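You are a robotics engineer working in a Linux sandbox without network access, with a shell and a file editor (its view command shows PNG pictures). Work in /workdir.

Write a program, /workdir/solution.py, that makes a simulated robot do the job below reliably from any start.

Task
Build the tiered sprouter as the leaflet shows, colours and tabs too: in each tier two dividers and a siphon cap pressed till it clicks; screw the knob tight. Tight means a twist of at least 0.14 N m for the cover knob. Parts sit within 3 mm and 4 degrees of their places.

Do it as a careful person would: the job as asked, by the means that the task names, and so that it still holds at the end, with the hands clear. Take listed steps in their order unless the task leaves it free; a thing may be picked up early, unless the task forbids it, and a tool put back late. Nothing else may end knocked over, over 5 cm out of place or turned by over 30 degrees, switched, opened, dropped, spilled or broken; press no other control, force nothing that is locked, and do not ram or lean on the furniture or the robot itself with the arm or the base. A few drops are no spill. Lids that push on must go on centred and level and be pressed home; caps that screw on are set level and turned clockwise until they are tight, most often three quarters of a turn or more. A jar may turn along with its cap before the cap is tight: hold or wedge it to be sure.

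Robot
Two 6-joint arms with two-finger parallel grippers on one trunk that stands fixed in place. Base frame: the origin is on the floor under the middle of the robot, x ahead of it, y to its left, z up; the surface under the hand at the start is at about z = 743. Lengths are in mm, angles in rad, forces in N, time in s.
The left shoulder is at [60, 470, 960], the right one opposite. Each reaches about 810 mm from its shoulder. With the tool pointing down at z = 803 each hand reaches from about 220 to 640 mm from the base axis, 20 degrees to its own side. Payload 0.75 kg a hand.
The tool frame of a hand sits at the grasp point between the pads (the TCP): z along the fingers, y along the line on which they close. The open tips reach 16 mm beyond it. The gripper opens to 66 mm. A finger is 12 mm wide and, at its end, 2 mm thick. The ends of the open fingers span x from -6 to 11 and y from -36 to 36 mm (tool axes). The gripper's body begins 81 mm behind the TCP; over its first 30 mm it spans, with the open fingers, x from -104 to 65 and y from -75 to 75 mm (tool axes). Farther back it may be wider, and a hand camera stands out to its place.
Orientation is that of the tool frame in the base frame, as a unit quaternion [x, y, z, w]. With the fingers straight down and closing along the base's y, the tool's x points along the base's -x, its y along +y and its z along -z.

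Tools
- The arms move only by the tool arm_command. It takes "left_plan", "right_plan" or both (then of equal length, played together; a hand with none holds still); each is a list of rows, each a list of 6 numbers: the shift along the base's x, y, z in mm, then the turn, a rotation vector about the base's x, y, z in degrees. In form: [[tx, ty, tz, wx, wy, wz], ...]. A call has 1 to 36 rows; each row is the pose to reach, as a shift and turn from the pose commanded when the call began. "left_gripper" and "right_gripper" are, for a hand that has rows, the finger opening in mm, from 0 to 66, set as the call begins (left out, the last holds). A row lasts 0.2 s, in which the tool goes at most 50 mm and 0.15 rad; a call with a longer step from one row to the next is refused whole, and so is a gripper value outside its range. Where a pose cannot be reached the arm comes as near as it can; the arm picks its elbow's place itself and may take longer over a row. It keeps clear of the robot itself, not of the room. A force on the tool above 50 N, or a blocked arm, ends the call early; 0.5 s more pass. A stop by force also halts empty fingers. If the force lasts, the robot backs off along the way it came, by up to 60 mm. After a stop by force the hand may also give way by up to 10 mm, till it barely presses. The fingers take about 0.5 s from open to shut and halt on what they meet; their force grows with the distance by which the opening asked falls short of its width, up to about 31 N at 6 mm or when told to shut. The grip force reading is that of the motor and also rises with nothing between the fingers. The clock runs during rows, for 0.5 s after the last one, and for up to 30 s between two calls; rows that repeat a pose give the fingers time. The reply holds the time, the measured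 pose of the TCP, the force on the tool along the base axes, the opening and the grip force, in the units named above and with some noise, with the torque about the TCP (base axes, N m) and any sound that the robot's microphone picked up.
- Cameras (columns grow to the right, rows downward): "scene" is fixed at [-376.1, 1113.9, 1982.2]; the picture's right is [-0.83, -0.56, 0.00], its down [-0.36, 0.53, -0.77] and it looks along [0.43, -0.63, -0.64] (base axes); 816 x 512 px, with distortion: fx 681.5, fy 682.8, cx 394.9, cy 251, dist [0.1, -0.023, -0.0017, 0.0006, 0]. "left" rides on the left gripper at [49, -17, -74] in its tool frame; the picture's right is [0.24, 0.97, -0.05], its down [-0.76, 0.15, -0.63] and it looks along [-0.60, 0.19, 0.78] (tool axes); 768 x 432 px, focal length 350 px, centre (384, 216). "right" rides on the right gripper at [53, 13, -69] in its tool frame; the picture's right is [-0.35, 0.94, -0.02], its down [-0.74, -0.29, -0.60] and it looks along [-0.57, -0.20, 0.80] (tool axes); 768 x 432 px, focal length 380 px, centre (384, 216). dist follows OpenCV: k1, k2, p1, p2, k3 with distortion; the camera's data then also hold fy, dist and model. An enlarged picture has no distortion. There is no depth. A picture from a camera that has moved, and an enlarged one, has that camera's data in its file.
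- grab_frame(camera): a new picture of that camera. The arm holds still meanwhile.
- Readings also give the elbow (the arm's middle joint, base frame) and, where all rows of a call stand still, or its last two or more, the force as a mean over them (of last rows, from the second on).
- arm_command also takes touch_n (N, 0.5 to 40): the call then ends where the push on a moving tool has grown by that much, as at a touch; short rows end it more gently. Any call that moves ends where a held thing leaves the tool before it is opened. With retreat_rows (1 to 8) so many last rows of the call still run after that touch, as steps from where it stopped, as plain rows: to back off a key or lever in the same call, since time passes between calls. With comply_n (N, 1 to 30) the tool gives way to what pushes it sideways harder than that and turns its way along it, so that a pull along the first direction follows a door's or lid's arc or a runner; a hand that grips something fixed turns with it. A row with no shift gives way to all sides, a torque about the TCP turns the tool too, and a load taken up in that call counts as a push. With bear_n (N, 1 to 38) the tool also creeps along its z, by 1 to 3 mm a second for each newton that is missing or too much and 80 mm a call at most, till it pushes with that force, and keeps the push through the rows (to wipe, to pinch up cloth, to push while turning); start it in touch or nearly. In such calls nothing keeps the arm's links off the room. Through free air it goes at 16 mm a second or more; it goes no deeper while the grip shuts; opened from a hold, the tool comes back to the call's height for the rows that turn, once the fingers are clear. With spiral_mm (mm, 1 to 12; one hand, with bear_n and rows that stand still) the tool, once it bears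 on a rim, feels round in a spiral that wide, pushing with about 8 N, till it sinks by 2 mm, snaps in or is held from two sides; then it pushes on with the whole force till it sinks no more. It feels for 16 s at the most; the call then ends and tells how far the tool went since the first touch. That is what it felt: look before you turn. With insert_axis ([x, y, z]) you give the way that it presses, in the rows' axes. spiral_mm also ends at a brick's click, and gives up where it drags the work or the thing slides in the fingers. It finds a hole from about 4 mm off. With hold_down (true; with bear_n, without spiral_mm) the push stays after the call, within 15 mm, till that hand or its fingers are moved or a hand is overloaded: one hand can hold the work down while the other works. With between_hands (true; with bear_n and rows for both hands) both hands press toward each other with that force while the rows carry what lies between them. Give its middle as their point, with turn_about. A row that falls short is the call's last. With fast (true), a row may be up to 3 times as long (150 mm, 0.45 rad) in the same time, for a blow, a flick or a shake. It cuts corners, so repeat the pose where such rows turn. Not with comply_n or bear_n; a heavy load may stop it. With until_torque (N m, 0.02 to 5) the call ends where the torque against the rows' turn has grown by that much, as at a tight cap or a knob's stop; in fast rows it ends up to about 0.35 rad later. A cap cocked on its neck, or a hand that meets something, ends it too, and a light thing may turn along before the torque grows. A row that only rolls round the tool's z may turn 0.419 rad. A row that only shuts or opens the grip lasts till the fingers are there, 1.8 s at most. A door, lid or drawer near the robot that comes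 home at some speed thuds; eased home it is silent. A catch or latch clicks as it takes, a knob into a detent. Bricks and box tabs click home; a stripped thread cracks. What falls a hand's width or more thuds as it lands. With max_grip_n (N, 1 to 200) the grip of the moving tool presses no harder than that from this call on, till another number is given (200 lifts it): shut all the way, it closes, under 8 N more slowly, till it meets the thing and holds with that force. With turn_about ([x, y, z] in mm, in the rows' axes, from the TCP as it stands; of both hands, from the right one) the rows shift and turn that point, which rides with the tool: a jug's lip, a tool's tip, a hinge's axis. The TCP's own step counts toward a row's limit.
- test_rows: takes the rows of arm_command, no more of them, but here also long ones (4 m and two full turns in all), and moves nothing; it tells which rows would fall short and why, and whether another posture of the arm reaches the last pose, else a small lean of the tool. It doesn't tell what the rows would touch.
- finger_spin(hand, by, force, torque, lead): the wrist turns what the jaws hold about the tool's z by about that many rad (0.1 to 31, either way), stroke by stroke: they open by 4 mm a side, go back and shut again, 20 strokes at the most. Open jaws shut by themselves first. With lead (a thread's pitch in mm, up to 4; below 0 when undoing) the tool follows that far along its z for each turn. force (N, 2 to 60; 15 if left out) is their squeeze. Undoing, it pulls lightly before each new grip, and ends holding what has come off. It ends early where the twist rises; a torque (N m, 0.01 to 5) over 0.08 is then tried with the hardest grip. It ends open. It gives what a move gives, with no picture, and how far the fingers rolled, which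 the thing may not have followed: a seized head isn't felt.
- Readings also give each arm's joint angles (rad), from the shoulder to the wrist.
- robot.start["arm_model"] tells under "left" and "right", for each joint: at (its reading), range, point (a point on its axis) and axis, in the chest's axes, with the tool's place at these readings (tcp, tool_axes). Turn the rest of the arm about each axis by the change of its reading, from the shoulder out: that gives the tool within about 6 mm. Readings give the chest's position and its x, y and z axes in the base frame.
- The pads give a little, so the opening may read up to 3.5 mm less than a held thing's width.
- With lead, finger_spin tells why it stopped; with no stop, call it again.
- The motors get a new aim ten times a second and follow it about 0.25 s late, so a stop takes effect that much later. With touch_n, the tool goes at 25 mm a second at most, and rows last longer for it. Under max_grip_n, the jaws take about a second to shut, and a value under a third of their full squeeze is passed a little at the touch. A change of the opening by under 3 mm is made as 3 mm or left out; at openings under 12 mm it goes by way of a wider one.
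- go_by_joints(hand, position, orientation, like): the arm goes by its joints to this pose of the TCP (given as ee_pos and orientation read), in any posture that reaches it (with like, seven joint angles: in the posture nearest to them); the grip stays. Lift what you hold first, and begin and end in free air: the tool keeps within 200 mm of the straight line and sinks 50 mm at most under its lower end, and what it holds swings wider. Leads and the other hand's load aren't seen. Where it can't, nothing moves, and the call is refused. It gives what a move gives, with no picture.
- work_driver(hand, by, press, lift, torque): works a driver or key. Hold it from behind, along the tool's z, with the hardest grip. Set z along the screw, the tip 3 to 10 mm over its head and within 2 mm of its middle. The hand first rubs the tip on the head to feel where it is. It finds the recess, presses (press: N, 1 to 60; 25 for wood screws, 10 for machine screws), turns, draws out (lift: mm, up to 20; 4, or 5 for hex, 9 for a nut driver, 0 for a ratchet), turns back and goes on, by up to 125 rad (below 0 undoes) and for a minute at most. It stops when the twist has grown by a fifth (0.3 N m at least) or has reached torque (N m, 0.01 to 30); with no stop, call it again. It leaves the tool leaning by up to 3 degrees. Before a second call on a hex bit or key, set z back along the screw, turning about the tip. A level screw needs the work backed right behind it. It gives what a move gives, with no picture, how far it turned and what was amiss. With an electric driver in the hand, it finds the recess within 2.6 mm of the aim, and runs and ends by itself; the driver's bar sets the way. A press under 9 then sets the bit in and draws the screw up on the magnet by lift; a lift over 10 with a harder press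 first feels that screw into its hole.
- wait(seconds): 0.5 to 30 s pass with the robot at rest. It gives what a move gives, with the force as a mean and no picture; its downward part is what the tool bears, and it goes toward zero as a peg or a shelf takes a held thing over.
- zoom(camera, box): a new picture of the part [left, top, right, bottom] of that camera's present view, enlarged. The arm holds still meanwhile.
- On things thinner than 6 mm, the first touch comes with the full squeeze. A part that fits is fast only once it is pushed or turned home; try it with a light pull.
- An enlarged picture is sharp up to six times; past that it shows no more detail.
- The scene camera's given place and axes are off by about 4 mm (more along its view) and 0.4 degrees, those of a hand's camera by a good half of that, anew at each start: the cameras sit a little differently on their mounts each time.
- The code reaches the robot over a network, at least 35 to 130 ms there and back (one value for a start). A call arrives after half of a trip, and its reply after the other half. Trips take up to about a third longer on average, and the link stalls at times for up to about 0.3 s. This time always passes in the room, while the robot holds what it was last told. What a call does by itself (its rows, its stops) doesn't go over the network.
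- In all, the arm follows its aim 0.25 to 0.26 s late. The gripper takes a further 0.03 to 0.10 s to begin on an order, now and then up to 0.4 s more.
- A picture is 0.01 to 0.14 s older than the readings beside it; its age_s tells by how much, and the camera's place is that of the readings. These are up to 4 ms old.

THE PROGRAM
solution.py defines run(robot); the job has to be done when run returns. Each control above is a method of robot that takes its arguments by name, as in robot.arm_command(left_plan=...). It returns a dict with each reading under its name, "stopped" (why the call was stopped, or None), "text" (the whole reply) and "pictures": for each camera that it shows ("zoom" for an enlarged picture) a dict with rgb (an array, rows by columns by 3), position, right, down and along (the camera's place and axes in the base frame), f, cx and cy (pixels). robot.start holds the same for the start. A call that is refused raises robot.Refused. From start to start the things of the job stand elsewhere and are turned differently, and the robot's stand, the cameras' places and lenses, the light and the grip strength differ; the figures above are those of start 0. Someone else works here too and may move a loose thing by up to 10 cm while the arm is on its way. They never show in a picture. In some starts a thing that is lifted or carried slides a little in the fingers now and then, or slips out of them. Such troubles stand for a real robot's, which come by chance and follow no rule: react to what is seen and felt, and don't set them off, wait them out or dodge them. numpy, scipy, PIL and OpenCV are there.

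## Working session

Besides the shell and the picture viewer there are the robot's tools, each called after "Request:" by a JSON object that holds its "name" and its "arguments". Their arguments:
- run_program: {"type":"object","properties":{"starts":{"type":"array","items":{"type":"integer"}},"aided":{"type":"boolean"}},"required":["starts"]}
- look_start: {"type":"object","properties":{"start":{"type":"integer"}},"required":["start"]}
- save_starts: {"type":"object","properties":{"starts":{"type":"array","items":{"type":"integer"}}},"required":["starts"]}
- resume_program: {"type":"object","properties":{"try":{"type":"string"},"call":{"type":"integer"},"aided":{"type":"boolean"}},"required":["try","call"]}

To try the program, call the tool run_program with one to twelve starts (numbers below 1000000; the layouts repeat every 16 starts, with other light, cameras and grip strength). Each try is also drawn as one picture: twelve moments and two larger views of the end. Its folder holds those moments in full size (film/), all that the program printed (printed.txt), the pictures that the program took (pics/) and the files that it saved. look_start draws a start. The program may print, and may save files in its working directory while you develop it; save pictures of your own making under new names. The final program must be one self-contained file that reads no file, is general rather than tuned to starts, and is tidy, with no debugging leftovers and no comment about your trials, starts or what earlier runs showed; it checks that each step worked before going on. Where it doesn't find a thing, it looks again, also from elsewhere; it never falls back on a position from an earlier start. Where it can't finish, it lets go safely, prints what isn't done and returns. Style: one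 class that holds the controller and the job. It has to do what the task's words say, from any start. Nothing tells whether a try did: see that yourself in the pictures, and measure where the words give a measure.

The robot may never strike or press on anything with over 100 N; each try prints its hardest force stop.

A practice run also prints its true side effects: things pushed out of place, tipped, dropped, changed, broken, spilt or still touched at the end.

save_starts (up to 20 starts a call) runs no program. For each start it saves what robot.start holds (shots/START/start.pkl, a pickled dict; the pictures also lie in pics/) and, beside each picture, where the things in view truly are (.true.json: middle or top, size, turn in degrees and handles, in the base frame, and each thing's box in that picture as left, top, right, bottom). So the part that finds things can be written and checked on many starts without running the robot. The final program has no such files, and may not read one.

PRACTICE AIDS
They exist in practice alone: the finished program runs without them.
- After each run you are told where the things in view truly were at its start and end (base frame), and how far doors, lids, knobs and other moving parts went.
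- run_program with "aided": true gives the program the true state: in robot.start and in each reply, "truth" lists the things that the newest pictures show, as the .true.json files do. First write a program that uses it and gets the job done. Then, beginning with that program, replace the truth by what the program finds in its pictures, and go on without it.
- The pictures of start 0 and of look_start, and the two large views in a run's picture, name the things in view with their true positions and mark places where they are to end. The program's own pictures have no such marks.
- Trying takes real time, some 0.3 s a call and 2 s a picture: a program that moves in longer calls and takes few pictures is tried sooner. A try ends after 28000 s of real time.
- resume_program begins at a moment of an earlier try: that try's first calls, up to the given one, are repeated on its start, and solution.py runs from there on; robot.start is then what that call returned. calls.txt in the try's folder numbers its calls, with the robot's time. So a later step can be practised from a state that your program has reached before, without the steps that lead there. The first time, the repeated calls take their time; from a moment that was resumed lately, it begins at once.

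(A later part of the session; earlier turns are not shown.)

```bash
cd /workdir && cat dev/p2.py
```

```text
MAP_LOW, MAP_HIGH, MAP_CELL = np.array([160., -600.]), np.array([800., 620.]), 4.
CELLS = np.dstack(np.meshgrid(*map(np.arange, MAP_LOW, MAP_HIGH, [MAP_CELL] * 2), indexing='ij'))
TABLE, BOARD = 1, 2
FORECOURT = block((0, 430), (-700, 700), (0,))[:, :2]
MIDDLE_PLACES = [(400, 220), (400, -240), (420, 10), (540, 220), (540, -220), (310, 250), (310, -270), (330, -10),
                 (580, -10)]
LEFT_PLACES = [(340, 390), (560, 370), (230, 430), (680, 300), (470, 520), (300, 170), (450, 330)]
RIGHT_PLACES = [(430, -410), (560, -390), (320, -450), (450, -540), (450, -300)]
WANDER = np.array([1.2, 1.2, 1.2, .005, .005, .005])
SLIDE = np.array([.5, .15, .5, .006, .02, .006])


class GiveUp(Exception):
    """The job cannot go on."""


class Builder:
    """Finds the parts, plans the moves and builds the sprouter."""

    def __init__(self, robot):
        self.robot = robot
        self.state, self.covariance = np.zeros(0), np.zeros((0, 0))
        self.unknowns([.05])
        self.table = self.node(None, shift(z=743), (0, 0, 9, 0, 0, 0))
        self.board = self.node(self.table, shift(z=8.2), (0, 0, .5, 0, 0, 0))
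        self.left, self.right = self.arms = [self.new_arm(name) for name in SHOULDERS]
        self.base = self.part('base', BASE, 'white')
        self.tiers = [self.part(f'{colour} tier', TIER, colour) for colour in ('green', 'yellow', 'orange')]
        self.cover = self.part('cover', COVER, 'white')
        self.dividers = [self.part(f'divider {n}', DIVIDER, 'white') for n in range(1, 7)]
        self.caps = [self.part(f'siphon cap {n}', CAP, 'red') for n in range(1, 4)]
        self.knob = self.part('knob', KNOB, 'dark green')
        self.large = [*self.tiers, self.cover, self.base]
        self.parts = [*self.large, *self.dividers, *self.caps, self.knob]
        self.ground_votes = np.zeros((3, *CELLS.shape[:2]))
        self.area = block((420, 430), (-200, 200), (0,))[:, :2]
        self.reply, self.doubt, self.album = robot.start, 1., []
        self.read(robot.start)

    # ------------------------------------------------------------ what is known

    def unknowns(self, deviations):
        """Adds entries to the filter's state and returns their indices."""
        at = np.arange(len(deviations)) + len(self.state)
        self.state = np.pad(self.state, (0, len(at)))
        self.covariance = np.pad(self.covariance, (0, len(at)))
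        self.covariance[at, at] = np.square(deviations)
        return at

    def node(self, parent, home, deviations=(0,) * 6, name=None, **traits):
        """A frame that rides on its parent: at its home, but for six entries of the state."""
        at = self.unknowns(deviations)
        return Record(name=name or f'frame {at[0]}', parent=parent, home=home, at=at, **traits)

    def part(self, name, model, tone):
        return self.node(self.table, np.eye(4), name=name, model=model, tone=tone, sized=True, known=False,
                         checked=False, disturbed=False, fitted=False)

    def new_arm(self, name):
        start, picture = self.robot.start, self.robot.start['pictures'][name]
        tool = rigid(Rotation.from_quat(start[f'{name}_orientation']).as_matrix(), start[f'{name}_ee_pos'])
        mount = inv(tool) @ rigid(np.transpose([picture[k] for k in ('right', 'down', 'along')]), picture['position'])
        ray = unit(TIP - mount[:3, 3])
        side = unit(np.cross((0, 1, 0), ray))
        arm = self.node(None, np.eye(4), WANDER, name, shoulder=SHOULDERS[name], joints=None, aim=None, held=None,
                        bias=np.zeros(6), opening=OPEN, width=OPEN, force=np.zeros(3), f=picture['f'],
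                        gains=colour_gains([picture['rgb']]),
                        gaze=rigid(np.transpose([side, np.cross(ray, side), ray]), mount[:3, 3]))
        arm.errors = self.unknowns([.015, .015, .02, .05, .05, .05] + [0, .01, .01, .005, .005, 0] + [8, 8, 8])
        arm.camera = self.node(arm, mount, (1.8, 1.8, 2.2, .003, .003, .003))
        arm.fingers = {side: self.node(arm, np.eye(4), (.3, .2, .3, 0, 0, 0), model=model, tone='black', sized=False)
                       for side, model in FINGERS.items()}
        arm.body = self.node(arm, np.eye(4), model=gripper_body(mount), sized=False)
        return arm

    def size(self, thing=None):
        """The parts' size against the nominal one."""
        return 1 + self.state[0] if thing is None or thing.sized else 1.

    def sized(self, poses):
        poses = np.array(poses)
        poses[..., :3, 3] *= self.size()
        return poses

    def frame(self, node):
        """A node's pose in the room, and the twist that each entry of the state gives it."""
        outer, motion = np.eye(4), np.zeros((6, len(self.state)))
        if node.parent:
            outer, motion = self.frame(node.parent)
        elif node in self.arms:
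            offsets, sag, stand = np.split(self.state[node.errors], [6, 12])
            frames = links(node.shoulder + stand, node.joints + offsets + sag * node.load)
            outer, columns = frames[-1], joint_twists(frames)
            motion[:, node.errors] = np.c_[columns, columns * node.load, np.eye(6, 3)]
        pose = outer @ nudged(node.home, self.state[node.at])
        motion[:3, node.at[:3]] = outer[:3, :3]
        motion[:, node.at[3:]] = twists(outer[:3, :3].T, pose[:3, 3])
        return pose, motion

    def pose(self, node):
        return self.frame(node)[0]

    def placing(self, thing, pose=None):
        """Takes the model's points into the room."""
        return (self.pose(thing) if pose is None else pose) @ np.diag([self.size(thing)] * 3 + [1])

    def middle(self, thing, pose=None):
        return apply(self.placing(thing, pose), (0, 0, thing.model.height / 2))

    def level(self, surface):
        return self.pose(surface)[Z, 3]

    def put(self, thing, parent, pose, deviations, pivot=None):
        """From now on the thing rides on the parent, about at this pose."""
        thing.parent, thing.home, thing.known = parent, inv(self.pose(parent)) @ pose, True
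        self.state[thing.at] = self.covariance[thing.at] = self.covariance[:, thing.at] = 0
        self.loosen(thing, deviations, pivot)

    def loosen(self, thing, deviations, pivot=None):
        """The thing may have shifted, and turned about the pivot or its middle, by so much (in its parent's axes)."""
        pivot = self.middle(thing) if pivot is None else pivot
        lever = (self.pose(thing)[:3, 3] - pivot) @ self.pose(thing.parent)[:3, :3]
        spread = np.eye(6)
        spread[:3, 3:] = np.cross(np.eye(3), lever).T
        spread *= deviations
        self.covariance[np.ix_(thing.at, thing.at)] += spread @ spread.T

    def anchor(self, thing, camera):
        """The thing's place on the ground was taken from the camera's, so it shares the errors of that."""
        (pose, own), (eye, motion) = self.frame(thing), self.frame(camera)
        slopes = at_point(own - motion, self.middle(thing))
        ray = pose[:3, 3] - eye[:3, 3]
        slopes = np.vstack([slopes[:2] - np.outer(ray[:2] / ray[Z], slopes[Z]), slopes[5]])
        at, mixing = thing.at[[X, Y, 5]], np.eye(len(self.state))
        mixing[at] = 2 * mixing[at] - np.linalg.solve(slopes[:, at], slopes)
        self.covariance = mixing @ self.covariance @ mixing.T

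    def remember(self, thing):
        return self.state.copy(), self.covariance.copy(), thing.parent, thing.home, getattr(thing, 'known', True)

    def recall(self, thing, memory):
        state, covariance, thing.parent, thing.home, thing.known = memory
        self.state, self.covariance = state.copy(), covariance.copy()

    def known(self, things=None):
        return [thing for thing in (self.parts if things is None else things) if thing.known]

    # ------------------------------------------------------------ seeing

    def look(self, arm, things=(), margin=15.):
        """A picture of the arm's camera, enlarged round the things."""
        view = Record(arm=arm, reply=self.reply, pose=self.pose(arm.camera), f=arm.f, centre=np.array([384., 216.]),
                      size=(768, 432))
        box = None
        if things:
            pixels, local = project(view, np.vstack([apply(self.placing(t), t.model.corners) for t in things]))
            pad = margin * view.f / np.maximum(local[:, 2:], 30)
            low, high = np.clip([(pixels - pad).min(0), (pixels + pad).max(0)], 0, view.size)
            half = view.centre * max(.2, *((high - low) / view.size))
            middle = np.clip((low + high) / 2, half, view.size - half)
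            if half[0] < 350:
                box = np.rint([*(middle - half), *(middle + half)]).astype(int).tolist()
        reply = self.robot.zoom(camera=arm.name, box=box) if box else self.robot.grab_frame(camera=arm.name)
        picture = reply['pictures']['zoom' if box else arm.name]
        view.rgb = cv2.GaussianBlur(np.asarray(picture['rgb'], 'f4'), (0, 0), .7) * arm.gains
        view.f, view.size = picture['f'], view.rgb.shape[1::-1]
        view.centre = np.array([picture['cx'], picture['cy']]) - .5
        return view

    def occluders(self, view):
        fingers = [finger for arm in self.arms for finger in arm.fingers.values()]
        return [*self.known(), *fingers, self.other(view.arm).body]

    def in_sight(self, view, points, but=None):
        """Which points of the room lie in the picture with nothing known in front of them."""
        view.pose = self.pose(view.arm.camera)
        eye = view.pose[:3, 3]
        pixels, local = project(view, points)
        seen = in_picture(view, pixels) & (local[:, Z] > 10)
        rays = unit(points - eye)
        for other in self.occluders(view):
            placing = self.placing(other)
            passing = norm(np.cross(rays[seen], placing[:3, 3] - eye), axis=1)
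            if other is not but and (passing < 1.5 * other.model.radius).any():
                seen[seen] = ~hidden_by(other.model, apply(inv(placing), points[seen]), apply(inv(placing), eye))
        return seen

    def sight(self, view, thing):
        """The points of the thing's edges that the view should show."""
        placing, edges = self.placing(thing), thing.model.edges
        eye = apply(inv(placing), self.pose(view.arm.camera)[:3, 3])
        points, directions, numbers = edge_points(thing.model, eye, view.f, 6)
        seen = self.in_sight(view, apply(placing, points), None if thing.sized else thing)
        sure = np.array([edge.sure for edge in edges])[numbers]
        pixels, onward = (project(view, apply(placing, p[seen]))[0] for p in (points, points + .1 * directions))
        return Record(view=view, thing=thing, points=points[seen], pixels=pixels, numbers=numbers[seen],
                      normals=unit(onward - pixels)[:, ::-1] * (-1, 1), sure=sure[seen], share=seen[sure].mean(),
                      tones=np.array([edge.tone or thing.tone for edge in edges])[numbers[seen]])

    def slopes(self, sight):
        """How far the sight's points now lie along their normals, how that changes with the state, and px per mm."""
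        view, size = sight.view, self.size(sight.thing)
        (pose, own), (view.pose, camera) = self.frame(sight.thing), self.frame(view.arm.camera)
        places = apply(pose, sight.points * size)
        pixels, local = project(view, places)
        scale = view.f / np.maximum(local[:, Z], 1)
        pull = np.c_[sight.normals, -(sight.normals * (pixels - view.centre)).sum(1) / view.f]
        pull = pull * scale[:, None] @ view.pose[:3, :3].T
        slopes = np.c_[pull, np.cross(places, pull)] @ (own - camera)
        slopes[:, 0] = sight.thing.sized * (pull * (places - pose[:3, 3])).sum(1) / size
        return ((pixels - sight.pixels) * sight.normals).sum(1), slopes, scale

    def match(self, sight, most):
        """Notes the likeliest edges near each point of a sight, as far out as it may be wrong."""
        slopes = self.slopes(sight)[1][::4]
        doubt = np.sqrt(((slopes @ self.covariance) * slopes).sum(1).max())
        sight.reach = int(min(most, 3 * doubt + 7)) // 2 * 2
        evidence, places = edge_evidence(sight.view.rgb, sight.pixels, sight.normals, sight.tones, sight.reach)
        evidence[~sight.sure] *= most < 10
        sight.slide = sight.normals @ best_slide(evidence, sight.normals, sight.reach) if most > 20 else 0
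        best = np.argsort(-evidence, 1)[:, :5]
        sight.evidence, sight.places = np.take_along_axis(evidence, best, 1), np.take_along_axis(places, best, 1)

    def fit(self, thing, views, guess=0):
        """Updates the filter so that the thing's model lies on the views' edges, and tells how well it does."""
        prior, self.state = self.state, self.state + guess
        for most in (48, 16, 8, 4):
            sights = [sight for sight in (self.sight(view, thing) for view in views) if sight.sure.sum() > 7]
            if not sights:
                return Record(quality=0., score=0., share=0., surprise=0., sights=[])
            for sight in sights:
                self.match(sight, most)
            for step, narrowing in enumerate((3, 4, 5, 6.5)):
                normal, pull = 0, 0
                for sight in sights:
                    moved, slopes, scale = self.slopes(sight)
                    blur = np.hypot(max(sight.reach / narrowing, .9), .12 * scale)
                    misses = sight.places - moved[:, None]
                    offsets = misses - np.reshape(sight.slide, (-1, 1)) * (step == 0)
                    odds = sight.evidence * np.exp(-.5 * (offsets / blur[:, None]) ** 2)
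                    total = odds.sum(1)
                    sight.weights = 1.12 * total / (total + .12)
                    variance = self.doubt ** 2 + blur ** 2 / 2 + (.25 * scale) ** 2
                    trust = sight.weights * min(1, 70 / len(total)) / variance
                    normal = normal + slopes.T @ (slopes * trust[:, None])
                    pull = pull + slopes.T @ (trust * (odds * misses).sum(1) / (total + 1e-9))
                used = np.flatnonzero(np.diag(normal))
                square = np.ix_(used, used)
                gain = inv(np.eye(len(used)) + normal[square] @ self.covariance[square])
                force = gain @ (pull + normal @ (self.state - prior))[used]
                self.state = prior + self.covariance[:, used] @ force
        surprise = force @ self.covariance[square] @ force
        shrunk = self.covariance - self.covariance[:, used] @ gain @ normal[square] @ self.covariance[used]
        self.covariance = (shrunk + shrunk.T) / 2
        counts = np.array([min(sight.sure.sum(), 60) for sight in sights]) + 1e-9
        supports = [support(sight.weights[sight.sure], sight.normals[sight.sure]) for sight in sights]
        return Record(quality=np.average(supports, weights=counts), surprise=surprise, sights=sights,
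                      score=np.mean(np.concatenate([sight.weights for sight in sights])),
                      share=max(sight.share for sight in sights))

    def track(self, thing, views, slack=None, least=.6, guess=0):
        """Looks for the thing close to where it is thought to be. Nothing is learnt unless it is found."""
        memory = self.remember(thing)
        if slack is not None:
            self.loosen(thing, slack, apply(self.pose(thing.parent), TIP) if thing.parent in self.arms else None)
        result = self.fit(thing, views, guess)
        if result.quality > least and result.surprise < 30:
            return result
        self.recall(thing, memory)
        return None

    def relocate(self, thing, view):
        """Tracks a thing that the view may show farther from its place than a fit reaches."""
        for found in self.spot(view, thing, UPRIGHT, self.middle(thing), 70)[:1]:
            (pose, own), camera = self.frame(thing), self.frame(view.arm.camera)[1]
            miss = min((change_between(pose, found @ twin) for twin in BOTH_WAYS), key=lambda miss: abs(miss[5]))
            slopes = at_point(own - camera, pose[:3, 3])
            spread = slopes @ self.covariance @ slopes.T + np.diag(np.square((3, 3, 6, .2, .2, .05)))
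            return self.track(thing, [view], least=.72, guess=self.covariance @ slopes.T @ np.linalg.solve(spread, miss))
        return None

    def resting(self, thing):
        """The surface on which a loose thing is expected, and by how much its height and its lean may differ."""
        if thing.model.twins is None:
            return self.board, 6., .25 if thing.model is KNOB else .05
        if thing.disturbed:
            return self.board, 7., .06
        return (self.table if thing is self.base else self.board), .5, .002

    def try_poses(self, thing, view, poses, slack=4., least=.7, share=.45):
        """Fits a loose thing from each of the poses and keeps the best fit, if it is good. Returns the good fits."""
        memory, results = self.remember(thing), []
        surface, rise, tipped = self.resting(thing)
        for pose in poses:
            self.put(thing, surface, pose, (slack, slack, rise, tipped, tipped, min(slack / thing.model.radius, .25)))
            self.anchor(thing, view.arm.camera)
            result = self.fit(thing, [view])
            result.memory, result.pose = self.remember(thing), self.pose(thing)
            self.recall(thing, memory)
            if min(result.quality, result.score + .2) > least and result.surprise < 30 and result.share > share:
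                results.append(result)
        results.sort(key=lambda result: -result.score)
        if results:
            self.recall(thing, results[0].memory)
        return results

    def uncovered(self, view, but=None):
        """Mask of the pixels that show neither a finger nor a known thing."""
        view.pose = self.pose(view.arm.camera)
        mask = np.ones(view.size[::-1], 'u1')
        for thing in self.occluders(view):
            if thing is not but:
                placing = self.placing(thing)
                for solid in thing.model.solids:
                    pixels, local = project(view, apply(placing, solid))
                    if local[:, Z].min() > 0 or thing.parent is view.arm:
                        fill_hull(mask, pixels, 0)
        return cv2.erode(mask, np.ones((5, 5)))

    def likeness(self, view, thing, free):
        """For each pixel: from 1 where it looks like the thing to -1 where it doesn't. White counts by contrast."""
        sure, level = tone_measures(view.rgb, thing.tone)
        width = int(14 * view.f / (view.pose[Z, 3] - self.level(self.board))) | 1
        if thing.model is DIVIDER:
            sure = sure * ramp(cv2.morphologyEx(level, cv2.MORPH_TOPHAT, np.ones((width, width))), .08, .3)
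        elif thing.tone == 'white':
            nearby, count = (cv2.blur(image.astype('f4'), (3 * width // 2,) * 2) for image in (level * free, free))
            sure = sure * ramp(level - nearby / (count + 1e-6), -.04, .04)
        return (2 * sure - 1) * free

    def spot(self, view, thing, stance, near=None, radius=150.):
        """Poses, best first, in which the thing would explain a patch of the view, resting in this stance."""
        model, cell, ground = thing.model, thing.model.cell, self.level(self.resting(thing)[0])
        likeness = self.likeness(view, thing, self.uncovered(view, thing))
        eye = view.pose[:3, 3]
        near, radius = (eye[:2], 1.5 * (eye[Z] - ground)) if near is None else (near[:2], radius)
        low, high = np.maximum(near - radius, MAP_LOW), np.minimum(near + radius, MAP_HIGH)
        if (high - low).min() < 20:
            return []
        yaws = model.yaws[:1] if model.twins is None and abs(stance[Z, Z]) > .9 else model.yaws
        turned = turn(Z, yaws) @ self.sized(stance)
        solids = [apply(self.placing(thing, turned), solid) for solid in model.ridges or model.solids]
        z = ground + max(solid[..., Z].max() for solid in solids)
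        half, tile = int((1.15 * model.radius + 1.3 * min(model.height, 30)) / cell), int(100 / cell)
        flat = from_above(view, cv2.blur(likeness, (2, 2)), low - half * cell, high + half * cell, cell, z)
        scores, which = np.zeros((2, len(flat) - 2 * half, flat.shape[1] - 2 * half))
        for i, j in np.mgrid[:len(scores):tile, :scores.shape[1]:tile].reshape(2, -1).T:
            patch = flat[i:i + tile + 2 * half, j:j + tile + 2 * half]
            place = np.array([*(low + cell * (np.array([i, j]) + np.array(patch.shape) / 2 - half)), ground])
            for k in range(len(yaws)):
                inside = np.zeros((2 * half + 1,) * 2, 'f4')
                for solid in solids:
                    rays = solid[k] + place - eye
                    shadow = (eye + rays * ((z - eye[Z]) / rays[:, 2:]) - place)[:, :2]
                    fill_hull(inside, shadow[:, ::-1] / cell + half, 1)
                if (patch > 0).sum() < .3 * inside.sum():
                    break
                rim = cv2.dilate(inside, np.ones((7, 7))) - inside
                score = cv2.matchTemplate(patch, .6 * inside / inside.sum() - .4 * rim / rim.sum(), cv2.TM_CCORR)
                here = np.s_[i:i + tile, j:j + tile]
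                which[here][score > scores[here]] = k
                scores[here] = np.maximum(score, scores[here])
        poses = []
        while scores.max() > .33 and len(poses) < 9:
            peak = np.unravel_index(scores.argmax(), scores.shape)
            k = int(which[peak])
            poses.append(shift(*(low + cell * np.array(peak)), ground) @ turned[k])
            footprint = np.vstack([solid[k] for solid in solids])[:, None] * 1.5 + circle(4, 0, count=6)
            fill_hull(scores, (footprint.reshape(-1, 3)[:, :2] / cell + peak)[:, ::-1], 0)
        return poses

    def discover(self, view, things, near=None, radius=150.):
        """Looks all over the view for those of the things that aren't known."""
        for kind in {(thing.model.name, thing.tone): thing for thing in things if not thing.known}.values():
            missing = [t for t in things if t.model is kind.model and t.tone == kind.tone and not t.known]
            poses = [pose for stance in kind.model.stances for pose in self.spot(view, kind, stance, near, radius)]
            failures = 0
            while missing and poses and failures < 3:
                close = [norm(self.middle(kind, pose) - self.middle(kind, poses[0])) < 12 for pose in poses]
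                rivals = [pose for pose, is_close in zip(poses, close) if is_close]
                poses = [pose for pose, is_close in zip(poses, close) if not is_close]
                if self.try_poses(missing[0], view, rivals, share=.6 if kind.tone == 'white' else .5):
                    missing.pop(0)
                else:
                    failures += 1

    def map_ground(self, view):
        """Notes where the view shows bare table, bare board or something else."""
        free = self.uncovered(view)
        z = self.level(self.table) + 4
        rgb = from_above(view, cv2.blur(view.rgb, (3, 3)), MAP_LOW, MAP_HIGH, MAP_CELL, z) + 1
        distance = norm(CELLS - view.pose[:2, 3], axis=2) / (view.pose[Z, 3] - z)
        seen = (from_above(view, free, MAP_LOW, MAP_HIGH, MAP_CELL, z) > .99) & (distance < 1.4)
        warmth = np.log(rgb[..., 0] / rgb[..., 2])
        inner = seen & (CELLS[..., X] > 340) & (self.beyond(CELLS) < 60)
        if inner.sum() < 500:
            return
        grey = np.median(rgb[inner & (warmth < np.percentile(warmth[inner], 5) + .12)], 0)
        warmth -= np.log(grey[0] / grey[2])
        light = rgb.sum(2) / grey.sum()
        kind = np.where((abs(warmth) < .16) & (light > .55) & (light < 1.5), TABLE,
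                        np.where((warmth > .2) & (warmth < .9) & (light > .8), BOARD, 0))
        for k, votes in enumerate(self.ground_votes):
            votes += (seen & (kind == k)) / (1 + distance ** 2)
```

```bash
cd /workdir && cat dev/p3.py dev/p4.py
```

```text
    # ------------------------------------------------------------ moving

    def read(self, reply):
        """Takes in a reply's readings. The farther a hand has moved, the less is known of its remaining error."""
        self.reply = reply
        for arm in self.arms:
            joints = np.delete(reply[f'{arm.name}_joint angles'], 2)
            if arm is self.left:
                joints[[0, 3, 5]] *= -1
            frames = links(arm.shoulder, joints)
            slopes = tool_slopes(frames)[:3]
            miss = reply[f'{arm.name}_ee_pos'] - frames[-1][:3, 3]
            joints += slopes.T @ np.linalg.solve(slopes @ slopes.T + 2e4 * np.eye(3), miss)
            if arm.joints is not None:
                kept = np.exp(-norm((joints - arm.joints) * (2, 2, 1.5, 1, 1, .5)))
                self.state[arm.at] *= kept
                self.covariance[arm.at] *= kept
                self.covariance[:, arm.at] *= kept
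                self.covariance[arm.at, arm.at] += (1 - kept ** 2) * (self.doubt * WANDER) ** 2
            arm.joints, arm.load = joints, levers(frames)
            arm.width, arm.force = reply[f'{arm.name}_width'], np.array(reply[f'{arm.name}_force'])
            for side, finger in arm.fingers.items():
                finger.home = shift(y=side * arm.width / 2)

    def other(self, arm):
        return self.right if arm is self.left else self.left

    def solve(self, arm, poses):
        """The joint readings at which the tool truly has the poses, and the strain of that (infinite: impossible)."""
        offsets, sag, stand = np.split(self.state[arm.errors], [6, 12])
        joints, stretch = joints_for(arm.shoulder + stand, poses @ inv(nudged(arm.home, self.state[arm.at])))
        joints = joints - offsets - sag * levers(links(arm.shoulder, joints))
        room = np.minimum(joints - LOWEST_JOINTS, HIGHEST_JOINTS - joints).min(-1)
        strain = ramp(stretch, STRETCH - 25, STRETCH) ** 2 + ramp(room, .25, 0) ** 2 + .02 * joints[..., 5] ** 2
        return joints, np.where((stretch < STRETCH) & (room > 0), strain, np.inf)

    def tool_at(self, arm, joints):
        """The tool's true poses at these joint readings."""
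        offsets, sag, stand = np.split(self.state[arm.errors], [6, 12])
        true = joints + offsets + sag * levers(links(arm.shoulder, joints))
        return links(arm.shoulder + stand, true)[-1] @ nudged(arm.home, self.state[arm.at])

    def send(self, arm, aims, **options):
        """Commands a row for each set of joint angles, with more between them where a step would be too long."""
        rows = []
        for start, end in zip([arm.aim, *aims], aims):
            step = change_between(*links(arm.shoulder, np.array([start, end]))[-1])
            count = int(max(norm(step[:3]) / 48, norm(step[3:]) / .145)) + 1
            rows += list(np.linspace(start, end, count + 1)[1:])
        for first in range(0, len(rows), 36):
            chunk = np.array([arm.aim, *rows[first:first + 36]])
            origin, *poses = links(arm.shoulder, chunk)[-1]
            plan = [(change_between(origin, pose) * np.repeat([1, 180 / pi], 3)).tolist() for pose in poses]
            self.read(self.robot.arm_command(**{f'{arm.name}_plan': plan}, **options))
            arm.aim = chunk[-1]
            if self.reply['stopped']:
                self.resume(arm)
                return False
        return True

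    def resume(self, arm):
        """After a stop the robot commands the pose that it measured."""
        arm.aim, arm.bias = arm.joints.copy(), np.zeros(6)

    def follow(self, arm, waypoints, pace=1., opening=None, push=0., free=True):
        """Goes through joint readings, commanding each joint as far off as its sag and friction need.

        The pace is a share of the top speed. At the end the tool pushes down with so many N, if it meets something.
        """
        path = np.array([arm.joints, *waypoints])
        poses = links(arm.shoulder, path)[-1]
        steps = [change_between(start, end) for start, end in zip(poses, poses[1:])]
        spans = [max(norm(step[:3]) / 44, norm(step[3:]) / .135, abs(change).max() / .16, 1e-3)
                 for step, change in zip(steps, np.diff(path, axis=0))]
        marks = np.r_[0, np.cumsum(spans)]
        times, speed = [marks[-1]], .05
        while times[-1] > speed:
            times.append(times[-1] - speed)
            speed = min(2.6 * speed, pace)
        times = np.array([0, *times[::-1]])
        rows = np.transpose([np.interp(times, marks, joint) for joint in path.T])
        legs = np.diff(path, axis=0)[np.clip(np.searchsorted(marks, times) - 1, 0, len(steps) - 1)]
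        rising, falling = resting_lags(arm.shoulder, rows)
        lag, aims = arm.joints - arm.aim - arm.bias, []
        for row, leg, up, down in zip(rows, legs, rising, falling):
            lag = np.where(leg > 1e-9, up, np.where(leg < -1e-9, down, np.clip(lag, up, down)))
            aims.append(row - arm.bias - lag)
        if push:
            bend = -push * tool_slopes(links(arm.shoulder, path[-1]))[Z] / STIFFNESS
            aims += list(np.linspace(aims[-1], aims[-1] + bend, int(push / 4) + 2)[1:])
        options = {}
        if opening is not None and opening != arm.opening:
            arm.opening, options = opening, {f'{arm.name}_gripper': float(opening), 'max_grip_n': 200}
        finished = self.send(arm, [*aims, aims[-1]], **options)
        if finished and free:
            lag = arm.joints - arm.aim - arm.bias
            expected = np.where(legs[-1] > 1e-9, rising[-1], np.where(legs[-1] < -1e-9, falling[-1],
                                                                      np.clip(lag, rising[-1], falling[-1])))
            arm.bias += np.clip(.6 * (lag - expected), -.02, .02)
        return finished

    def economical(self, arm, pose):
        """Joint readings for a pose, leaving still those joints whose coarse steps would do more harm than good."""
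        joints = self.solve(arm, pose)[0]
        slopes = tool_slopes(links(arm.shoulder, joints)) / np.array([.3, .3, 1., .008, .008, .005])[:, None]
        best = (np.inf, None)
        for moving in np.indices((2,) * 6).reshape(6, -1).T.astype(bool):
            change = np.zeros(6)
            change[moving] = np.linalg.lstsq(slopes[:, moving], slopes @ (joints - arm.joints), rcond=None)[0]
            cost = ((slopes @ (joints - arm.joints - change)) ** 2).sum() + ((.0011 * slopes[:, moving]) ** 2).sum()
            best = min(best, (cost, change), key=lambda choice: choice[0])
        return arm.joints + best[1]

    def glide(self, arm, pose, pace=.35, tries=1, tolerance=.5, **options):
        """A short straight move, repeated till the tool is over the place to within the tolerance."""
        for attempt in range(tries):
            miss = change_between(self.pose(arm), pose)
            joints = self.economical(arm, pose)
            close = norm(miss[:2]) < tolerance and abs(miss[Z]) < 3 * tolerance and norm(miss[3:]) < .03 * tolerance
            if attempt and (close or (joints == arm.joints).all()):
                break
            if not self.follow(arm, [joints], pace, **options):
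                return False
        return True

    def grip(self, arm, opening, force=200):
        arm.opening = opening
        return self.send(arm, [arm.aim] * (2 if force == 200 else 6), max_grip_n=force,
                         **{f'{arm.name}_gripper': float(opening)})

    def beyond(self, points, *more):
        """How far points lie beyond the area over which the parts are spread, widened to take in some more corners."""
        corners = [apply(self.placing(t), t.model.corners)[:, :2] for t in self.known() if t.parent not in self.arms]
        corners = np.vstack([self.area, *corners])
        self.area = corners[ConvexHull(corners).vertices]
        sides = ConvexHull(np.vstack([self.area, *more])).equations
        return (points[..., :2] @ sides[:, :2].T + sides[:, 2]).max(-1)

    @staticmethod
    def distance_to(mask, points):
        """How far points lie from the cells of the ground map that the mask marks."""
        distances = MAP_CELL * (cv2.distanceTransform((~mask).astype('u1'), cv2.DIST_L2, 5) - .5)
        cells = np.clip(np.rint((points[..., :2] - MAP_LOW) / MAP_CELL), 0, np.array(mask.shape) - 1).astype(int)
        return distances[cells[..., X], cells[..., Y]]

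    def clearance(self, arm, poses, opening, load=None, ignore=()):
        """For each tool pose, the least room round the fingers and round the rest of the hand, with its load."""
        spheres = hand_spheres(opening, arm.camera.home)
        if load:
            held = apply(inv(self.pose(arm)) @ self.placing(load), load.model.corners)
            pairs = np.random.default_rng(0).integers(len(held), size=(2, 150))
            spheres = np.vstack([spheres, np.pad(np.vstack([held, held[pairs].mean(0)]), ((0, 0), (0, 1)))])
        points, radii = apply(poses, spheres[:, :3]), spheres[:, 3]
        height = points[..., Z] - self.level(self.table)
        beside = np.where(height < 6, self.distance_to(self.ground_votes.argmax(0) == BOARD, points), np.inf)
        room = np.where(radii > 0, height - 9, beside)
        outside = self.beyond(points, FORECOURT) - 15
        room = np.minimum(room, np.where(outside > -radii, np.maximum(.45 * height - .9 * outside, height - 290), np.inf))
        room = np.minimum(room, np.maximum(points[..., X] - 175, points[..., Z] - 835))
        for thing in self.known():
            if thing is not load and thing not in ignore:
                near = norm(points - self.middle(thing), axis=-1) < 1.1 * thing.model.radius + radii + 40
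                depth = depth_in(thing.model, apply(inv(self.placing(thing)), points[near])) * self.size()
                room[near] = np.minimum(room[near], depth)
        other = self.other(arm)
        if other not in ignore:
            body = np.vstack([hand_spheres(0, other.camera.home)[:9], [0, 0, -25, 35 + other.width / 2]])
            gaps = norm(points[..., None, :] - apply(self.pose(other), body[:, :3]), axis=-1) - body[:, 3] - 15
            room = np.minimum(room, gaps.min(-1))
        room -= radii
        return room[..., radii == 0].min(-1), room[..., radii > 0].min(-1)

    def travel(self, arm, pose, opening=None):
        """Goes to a pose through free air, no higher than it takes to clear everything."""
        start, goal = self.pose(arm), self.solve(arm, pose)[0]
        widest = max(arm.width, opening or 0)
        best = (-np.inf, None)
        for z in min(start[Z, 3], pose[Z, 3]) + np.array([0, 20, 40, 65, 95, 130, 170, 220, 280]):
            lifted = [self.solve(arm, shift(z=z - end[Z, 3]) @ end)[0] for end in (start, pose) if z > end[Z, 3] + 5]
            waypoints = np.clip([*lifted, goal], LOWEST_JOINTS - .05, HIGHEST_JOINTS + .02)
            steps = np.vstack([np.linspace(a, b, int(abs(b - a).max() / .04) + 2)
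                               for a, b in zip([arm.joints, *waypoints], waypoints)])
            poses = self.tool_at(arm, steps)
            room = np.minimum(*self.clearance(arm, poses, widest, arm.held))
            away = [norm(poses[:, :2, 3] - end[:2, 3], axis=1) + 60 * abs(steps[:, 5] - joints[5])
                    for end, joints in ((start, arm.joints), (pose, goal))]
            wanted = np.minimum(np.minimum(room[0] + .4 * away[0], room[-1] + .4 * away[1]) - 3, 22)
            spare = (room - wanted).min()
            if spare > best[0] + 2:
                best = (spare, waypoints)
            if spare >= 0:
                break
        return self.follow(arm, best[1], opening=opening)

    def vantage(self, arm, point, distance, elevation, bearing=None):
        """A free pose from which the arm's camera sees the point between the fingers, or None."""
        bearings, elevations, stretches = np.meshgrid(around(36), elevation + np.array([0, -7, 7, -14, 14, -25]),
                                                      (1, 1.2, 1.5))
        poses = (shift(*point) @ turn(Z, bearings) @ turn(Y, radians(elevations - 90)) @ DOWN
                 @ shift(z=-distance * stretches) @ inv(arm.gaze))
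        joints, cost = self.solve(arm, poses)
        cost += abs(elevations - elevation) / 10 + 3 * (stretches - 1) + .6 * abs(joints - arm.joints).max(-1)
        if bearing is not None:
            cost += 4 * np.arccos(np.cos(bearings[..., None] - bearing)).min(-1)
        order = np.argsort(cost, None)[:np.isfinite(cost).sum()]
        for batch in np.array_split(order, len(order) // 12 + 1):
            choices = poses.reshape(-1, 4, 4)[batch]
            for pose, room in zip(choices, np.minimum(*self.clearance(arm, choices, OPEN))):
                if room > 18:
                    return pose
        return None

    def view_from(self, arm, point, distance, elevation, bearing=None):
        pose = self.vantage(arm, point, distance, elevation, bearing)
        return pose is not None and self.travel(arm, pose, OPEN)

    def park(self, arm):
        self.travel(arm, shift(*arm.shoulder + (290, 0, 40)) @ DOWN, OPEN)


    # ------------------------------------------------------------ finding the parts

    def begin(self):
        """Takes both hands to a known commanded pose over their own sides."""
        for arm in self.arms:
            pose = shift(*arm.shoulder) @ turn(Z, -.5 * np.sign(arm.shoulder[Y])) @ shift(290, 0, 45) @ DOWN
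            self.read(self.robot.go_by_joints(hand=arm.name, position=pose[:3, 3].tolist(),
                                              orientation=Rotation.from_matrix(pose[:3, :3]).as_quat().tolist()))
            arm.aim = joints_for(arm.shoulder, pose)[0]

    def nearest_arm(self, point):
        return self.left if point[Y] > 0 else self.right

    @staticmethod
    def outward(arm, point):
        return np.arctan2(point[Y] - arm.shoulder[Y], point[X] - arm.shoulder[X])

    def get_bearings(self, view, things):
        """Corrects the camera's place by those of the things that are known and in view."""
        shares = {thing.name: self.sight(view, thing).share for thing in self.known(things)}
        found = []
        for thing in sorted(self.known(things), key=lambda t: (t.tone == 'white') * .3 - shares[t.name]):
            if shares[thing.name] > .5:
                if self.track(thing, [view], least=.72) or (not found and self.relocate(thing, view)):
                    found.append(thing)
                    if thing is not self.cover and not thing.checked:
                        self.check_mark(thing, view)
        return found

    def scan(self, arm, wanted=()):
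        """Takes a wide picture, gets its bearings from the known things in it, and looks for the wanted ones."""
        view = self.look(arm)
        if self.doubt > 1:
            self.album.append(view)
            for finger in arm.fingers.values():
                self.track(finger, [view])
        self.study(view, wanted)

    def study(self, view, wanted):
        self.get_bearings(view, self.large)
        self.discover(view, wanted)
        if self.doubt == 1:
            self.map_ground(view)

    def search(self, things, places):
        """Looks over the table, place by place, till the things are known."""
        for place in places:
            if len(self.known(things)) == len(things):
                return True
            arm = self.nearest_arm(place)
            if self.view_from(arm, (*place, self.level(self.board)), 330, 68):
                self.scan(arm, things)
        return len(self.known(things)) == len(things)

    def check_mark(self, thing, view):
        """Settles which way round the base or a tier is, if the view shows a side without the label or the tab."""
        mark, tone = (LABEL, 'dark green') if thing is self.base else (TAB, thing.tone)
        missing = []
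        for twin in BOTH_WAYS:
            points = apply(self.placing(thing) @ twin, mark)
            seen = self.in_sight(view, points)
            pixels = project(view, points)[0]
            clear = np.linalg.eigvalsh(np.cov(pixels.T)).min() > 7
            colours = cv2.remap(view.rgb, pixels[None].astype('f4'), None, cv2.INTER_LINEAR)
            missing.append(clear * np.mean(seen * (1 - tone_measures(colours, tone)[0])))
        if not thing.checked and max(missing) > .7 and min(missing) < .45:
            thing.checked = True
            if missing[0] > missing[1]:
                thing.home = thing.home @ BOTH_WAYS[1]
        return missing

    def check_stance(self, thing, view):
        """Settles how a round thing lies, if one way explains a close view clearly better than all others."""
        near = self.middle(thing)
        poses = [pose for stance in thing.model.stances[:2] for pose in self.spot(view, thing, stance, near, 22)[:1]]
        poses += [pose @ self.sized(thing.model.stances[2]) for pose in poses]
        results = self.try_poses(thing, view, poses, least=.5)
        rivals = [result.score for result in results if result.pose[:3, Z] @ results[0].pose[:3, Z] < .9]
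        thing.checked = bool(results) and results[0].score > max([.7, *rivals]) + .05
        return bool(results)

    def inspect(self, thing):
        """Looks at a thing from several sides till it is clear which way round it is."""
        point = self.middle(thing)
        arm, is_round = self.nearest_arm(point), thing.model.twins is None
        axis = self.pose(thing)[:3, Y]
        bearing = np.arctan2(axis[Y], axis[X]) + np.array([0, pi]) if thing is self.base else self.outward(arm, point)
        for swing in (0, .9, -.9, 1.8):
            if self.view_from(arm, point, 170 if is_round else 270, 45 if thing is self.base else 62, bearing + swing):
                view = self.look(arm, [thing], 20)
                if is_round:
                    self.check_stance(thing, view)
                elif self.track(thing, [view]):
                    self.check_mark(thing, view)
            if thing.checked:
                return True
        return False

    def survey(self):
        """Finds all parts. Views of the large ones from several sides tell the parts' size and the arms' errors."""
        self.doubt = 4
        self.search(self.large, MIDDLE_PLACES + LEFT_PLACES + RIGHT_PLACES)
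        for arm in self.arms:
            self.park(self.other(arm))
            for thing in self.known(self.large):
                point = self.middle(thing)
                if thing is self.base or self.nearest_arm(point) is arm:
                    for swing, distance in ((-.9, 300), (.9, 250)):
                        if self.view_from(arm, point, distance, 60, self.outward(arm, point) + swing):
                            self.scan(arm, self.large)
            if self.view_from(arm, (330, 0, self.level(self.table)), 330, 65):
                self.scan(arm)
        latest = self.reply
        for self.doubt in (2, 1):
            for view in self.album:
                self.read(view.reply)
                self.study(view, ())
        self.read(latest)
        for arm in self.arms:
            arm.gains = arm.gains * colour_gains([view.rgb for view in self.album if view.arm is arm])
        self.album.clear()
        self.search(self.dividers, RIGHT_PLACES + MIDDLE_PLACES + LEFT_PLACES)
        self.search([*self.caps, self.knob], LEFT_PLACES + MIDDLE_PLACES + RIGHT_PLACES)

    def find(self, thing):
        """Looks for a thing that isn't known, first where it was last, and makes sure which way round it is."""
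        if not thing.known:
            near = self.middle(thing)[:2]
            places = sorted(MIDDLE_PLACES + LEFT_PLACES + RIGHT_PLACES, key=lambda place: norm(place - near))
            self.search([thing], [near] * thing.disturbed + places)
        return thing.known and (thing.checked or thing.model in (COVER, DIVIDER) or self.inspect(thing))

    def lose(self, thing):
        """The thing isn't where it was thought to be."""
        self.put(thing, self.table, self.pose(thing), (1, 1, 1, 0, 0, 0))
        thing.known, thing.checked, thing.disturbed = False, False, True
```

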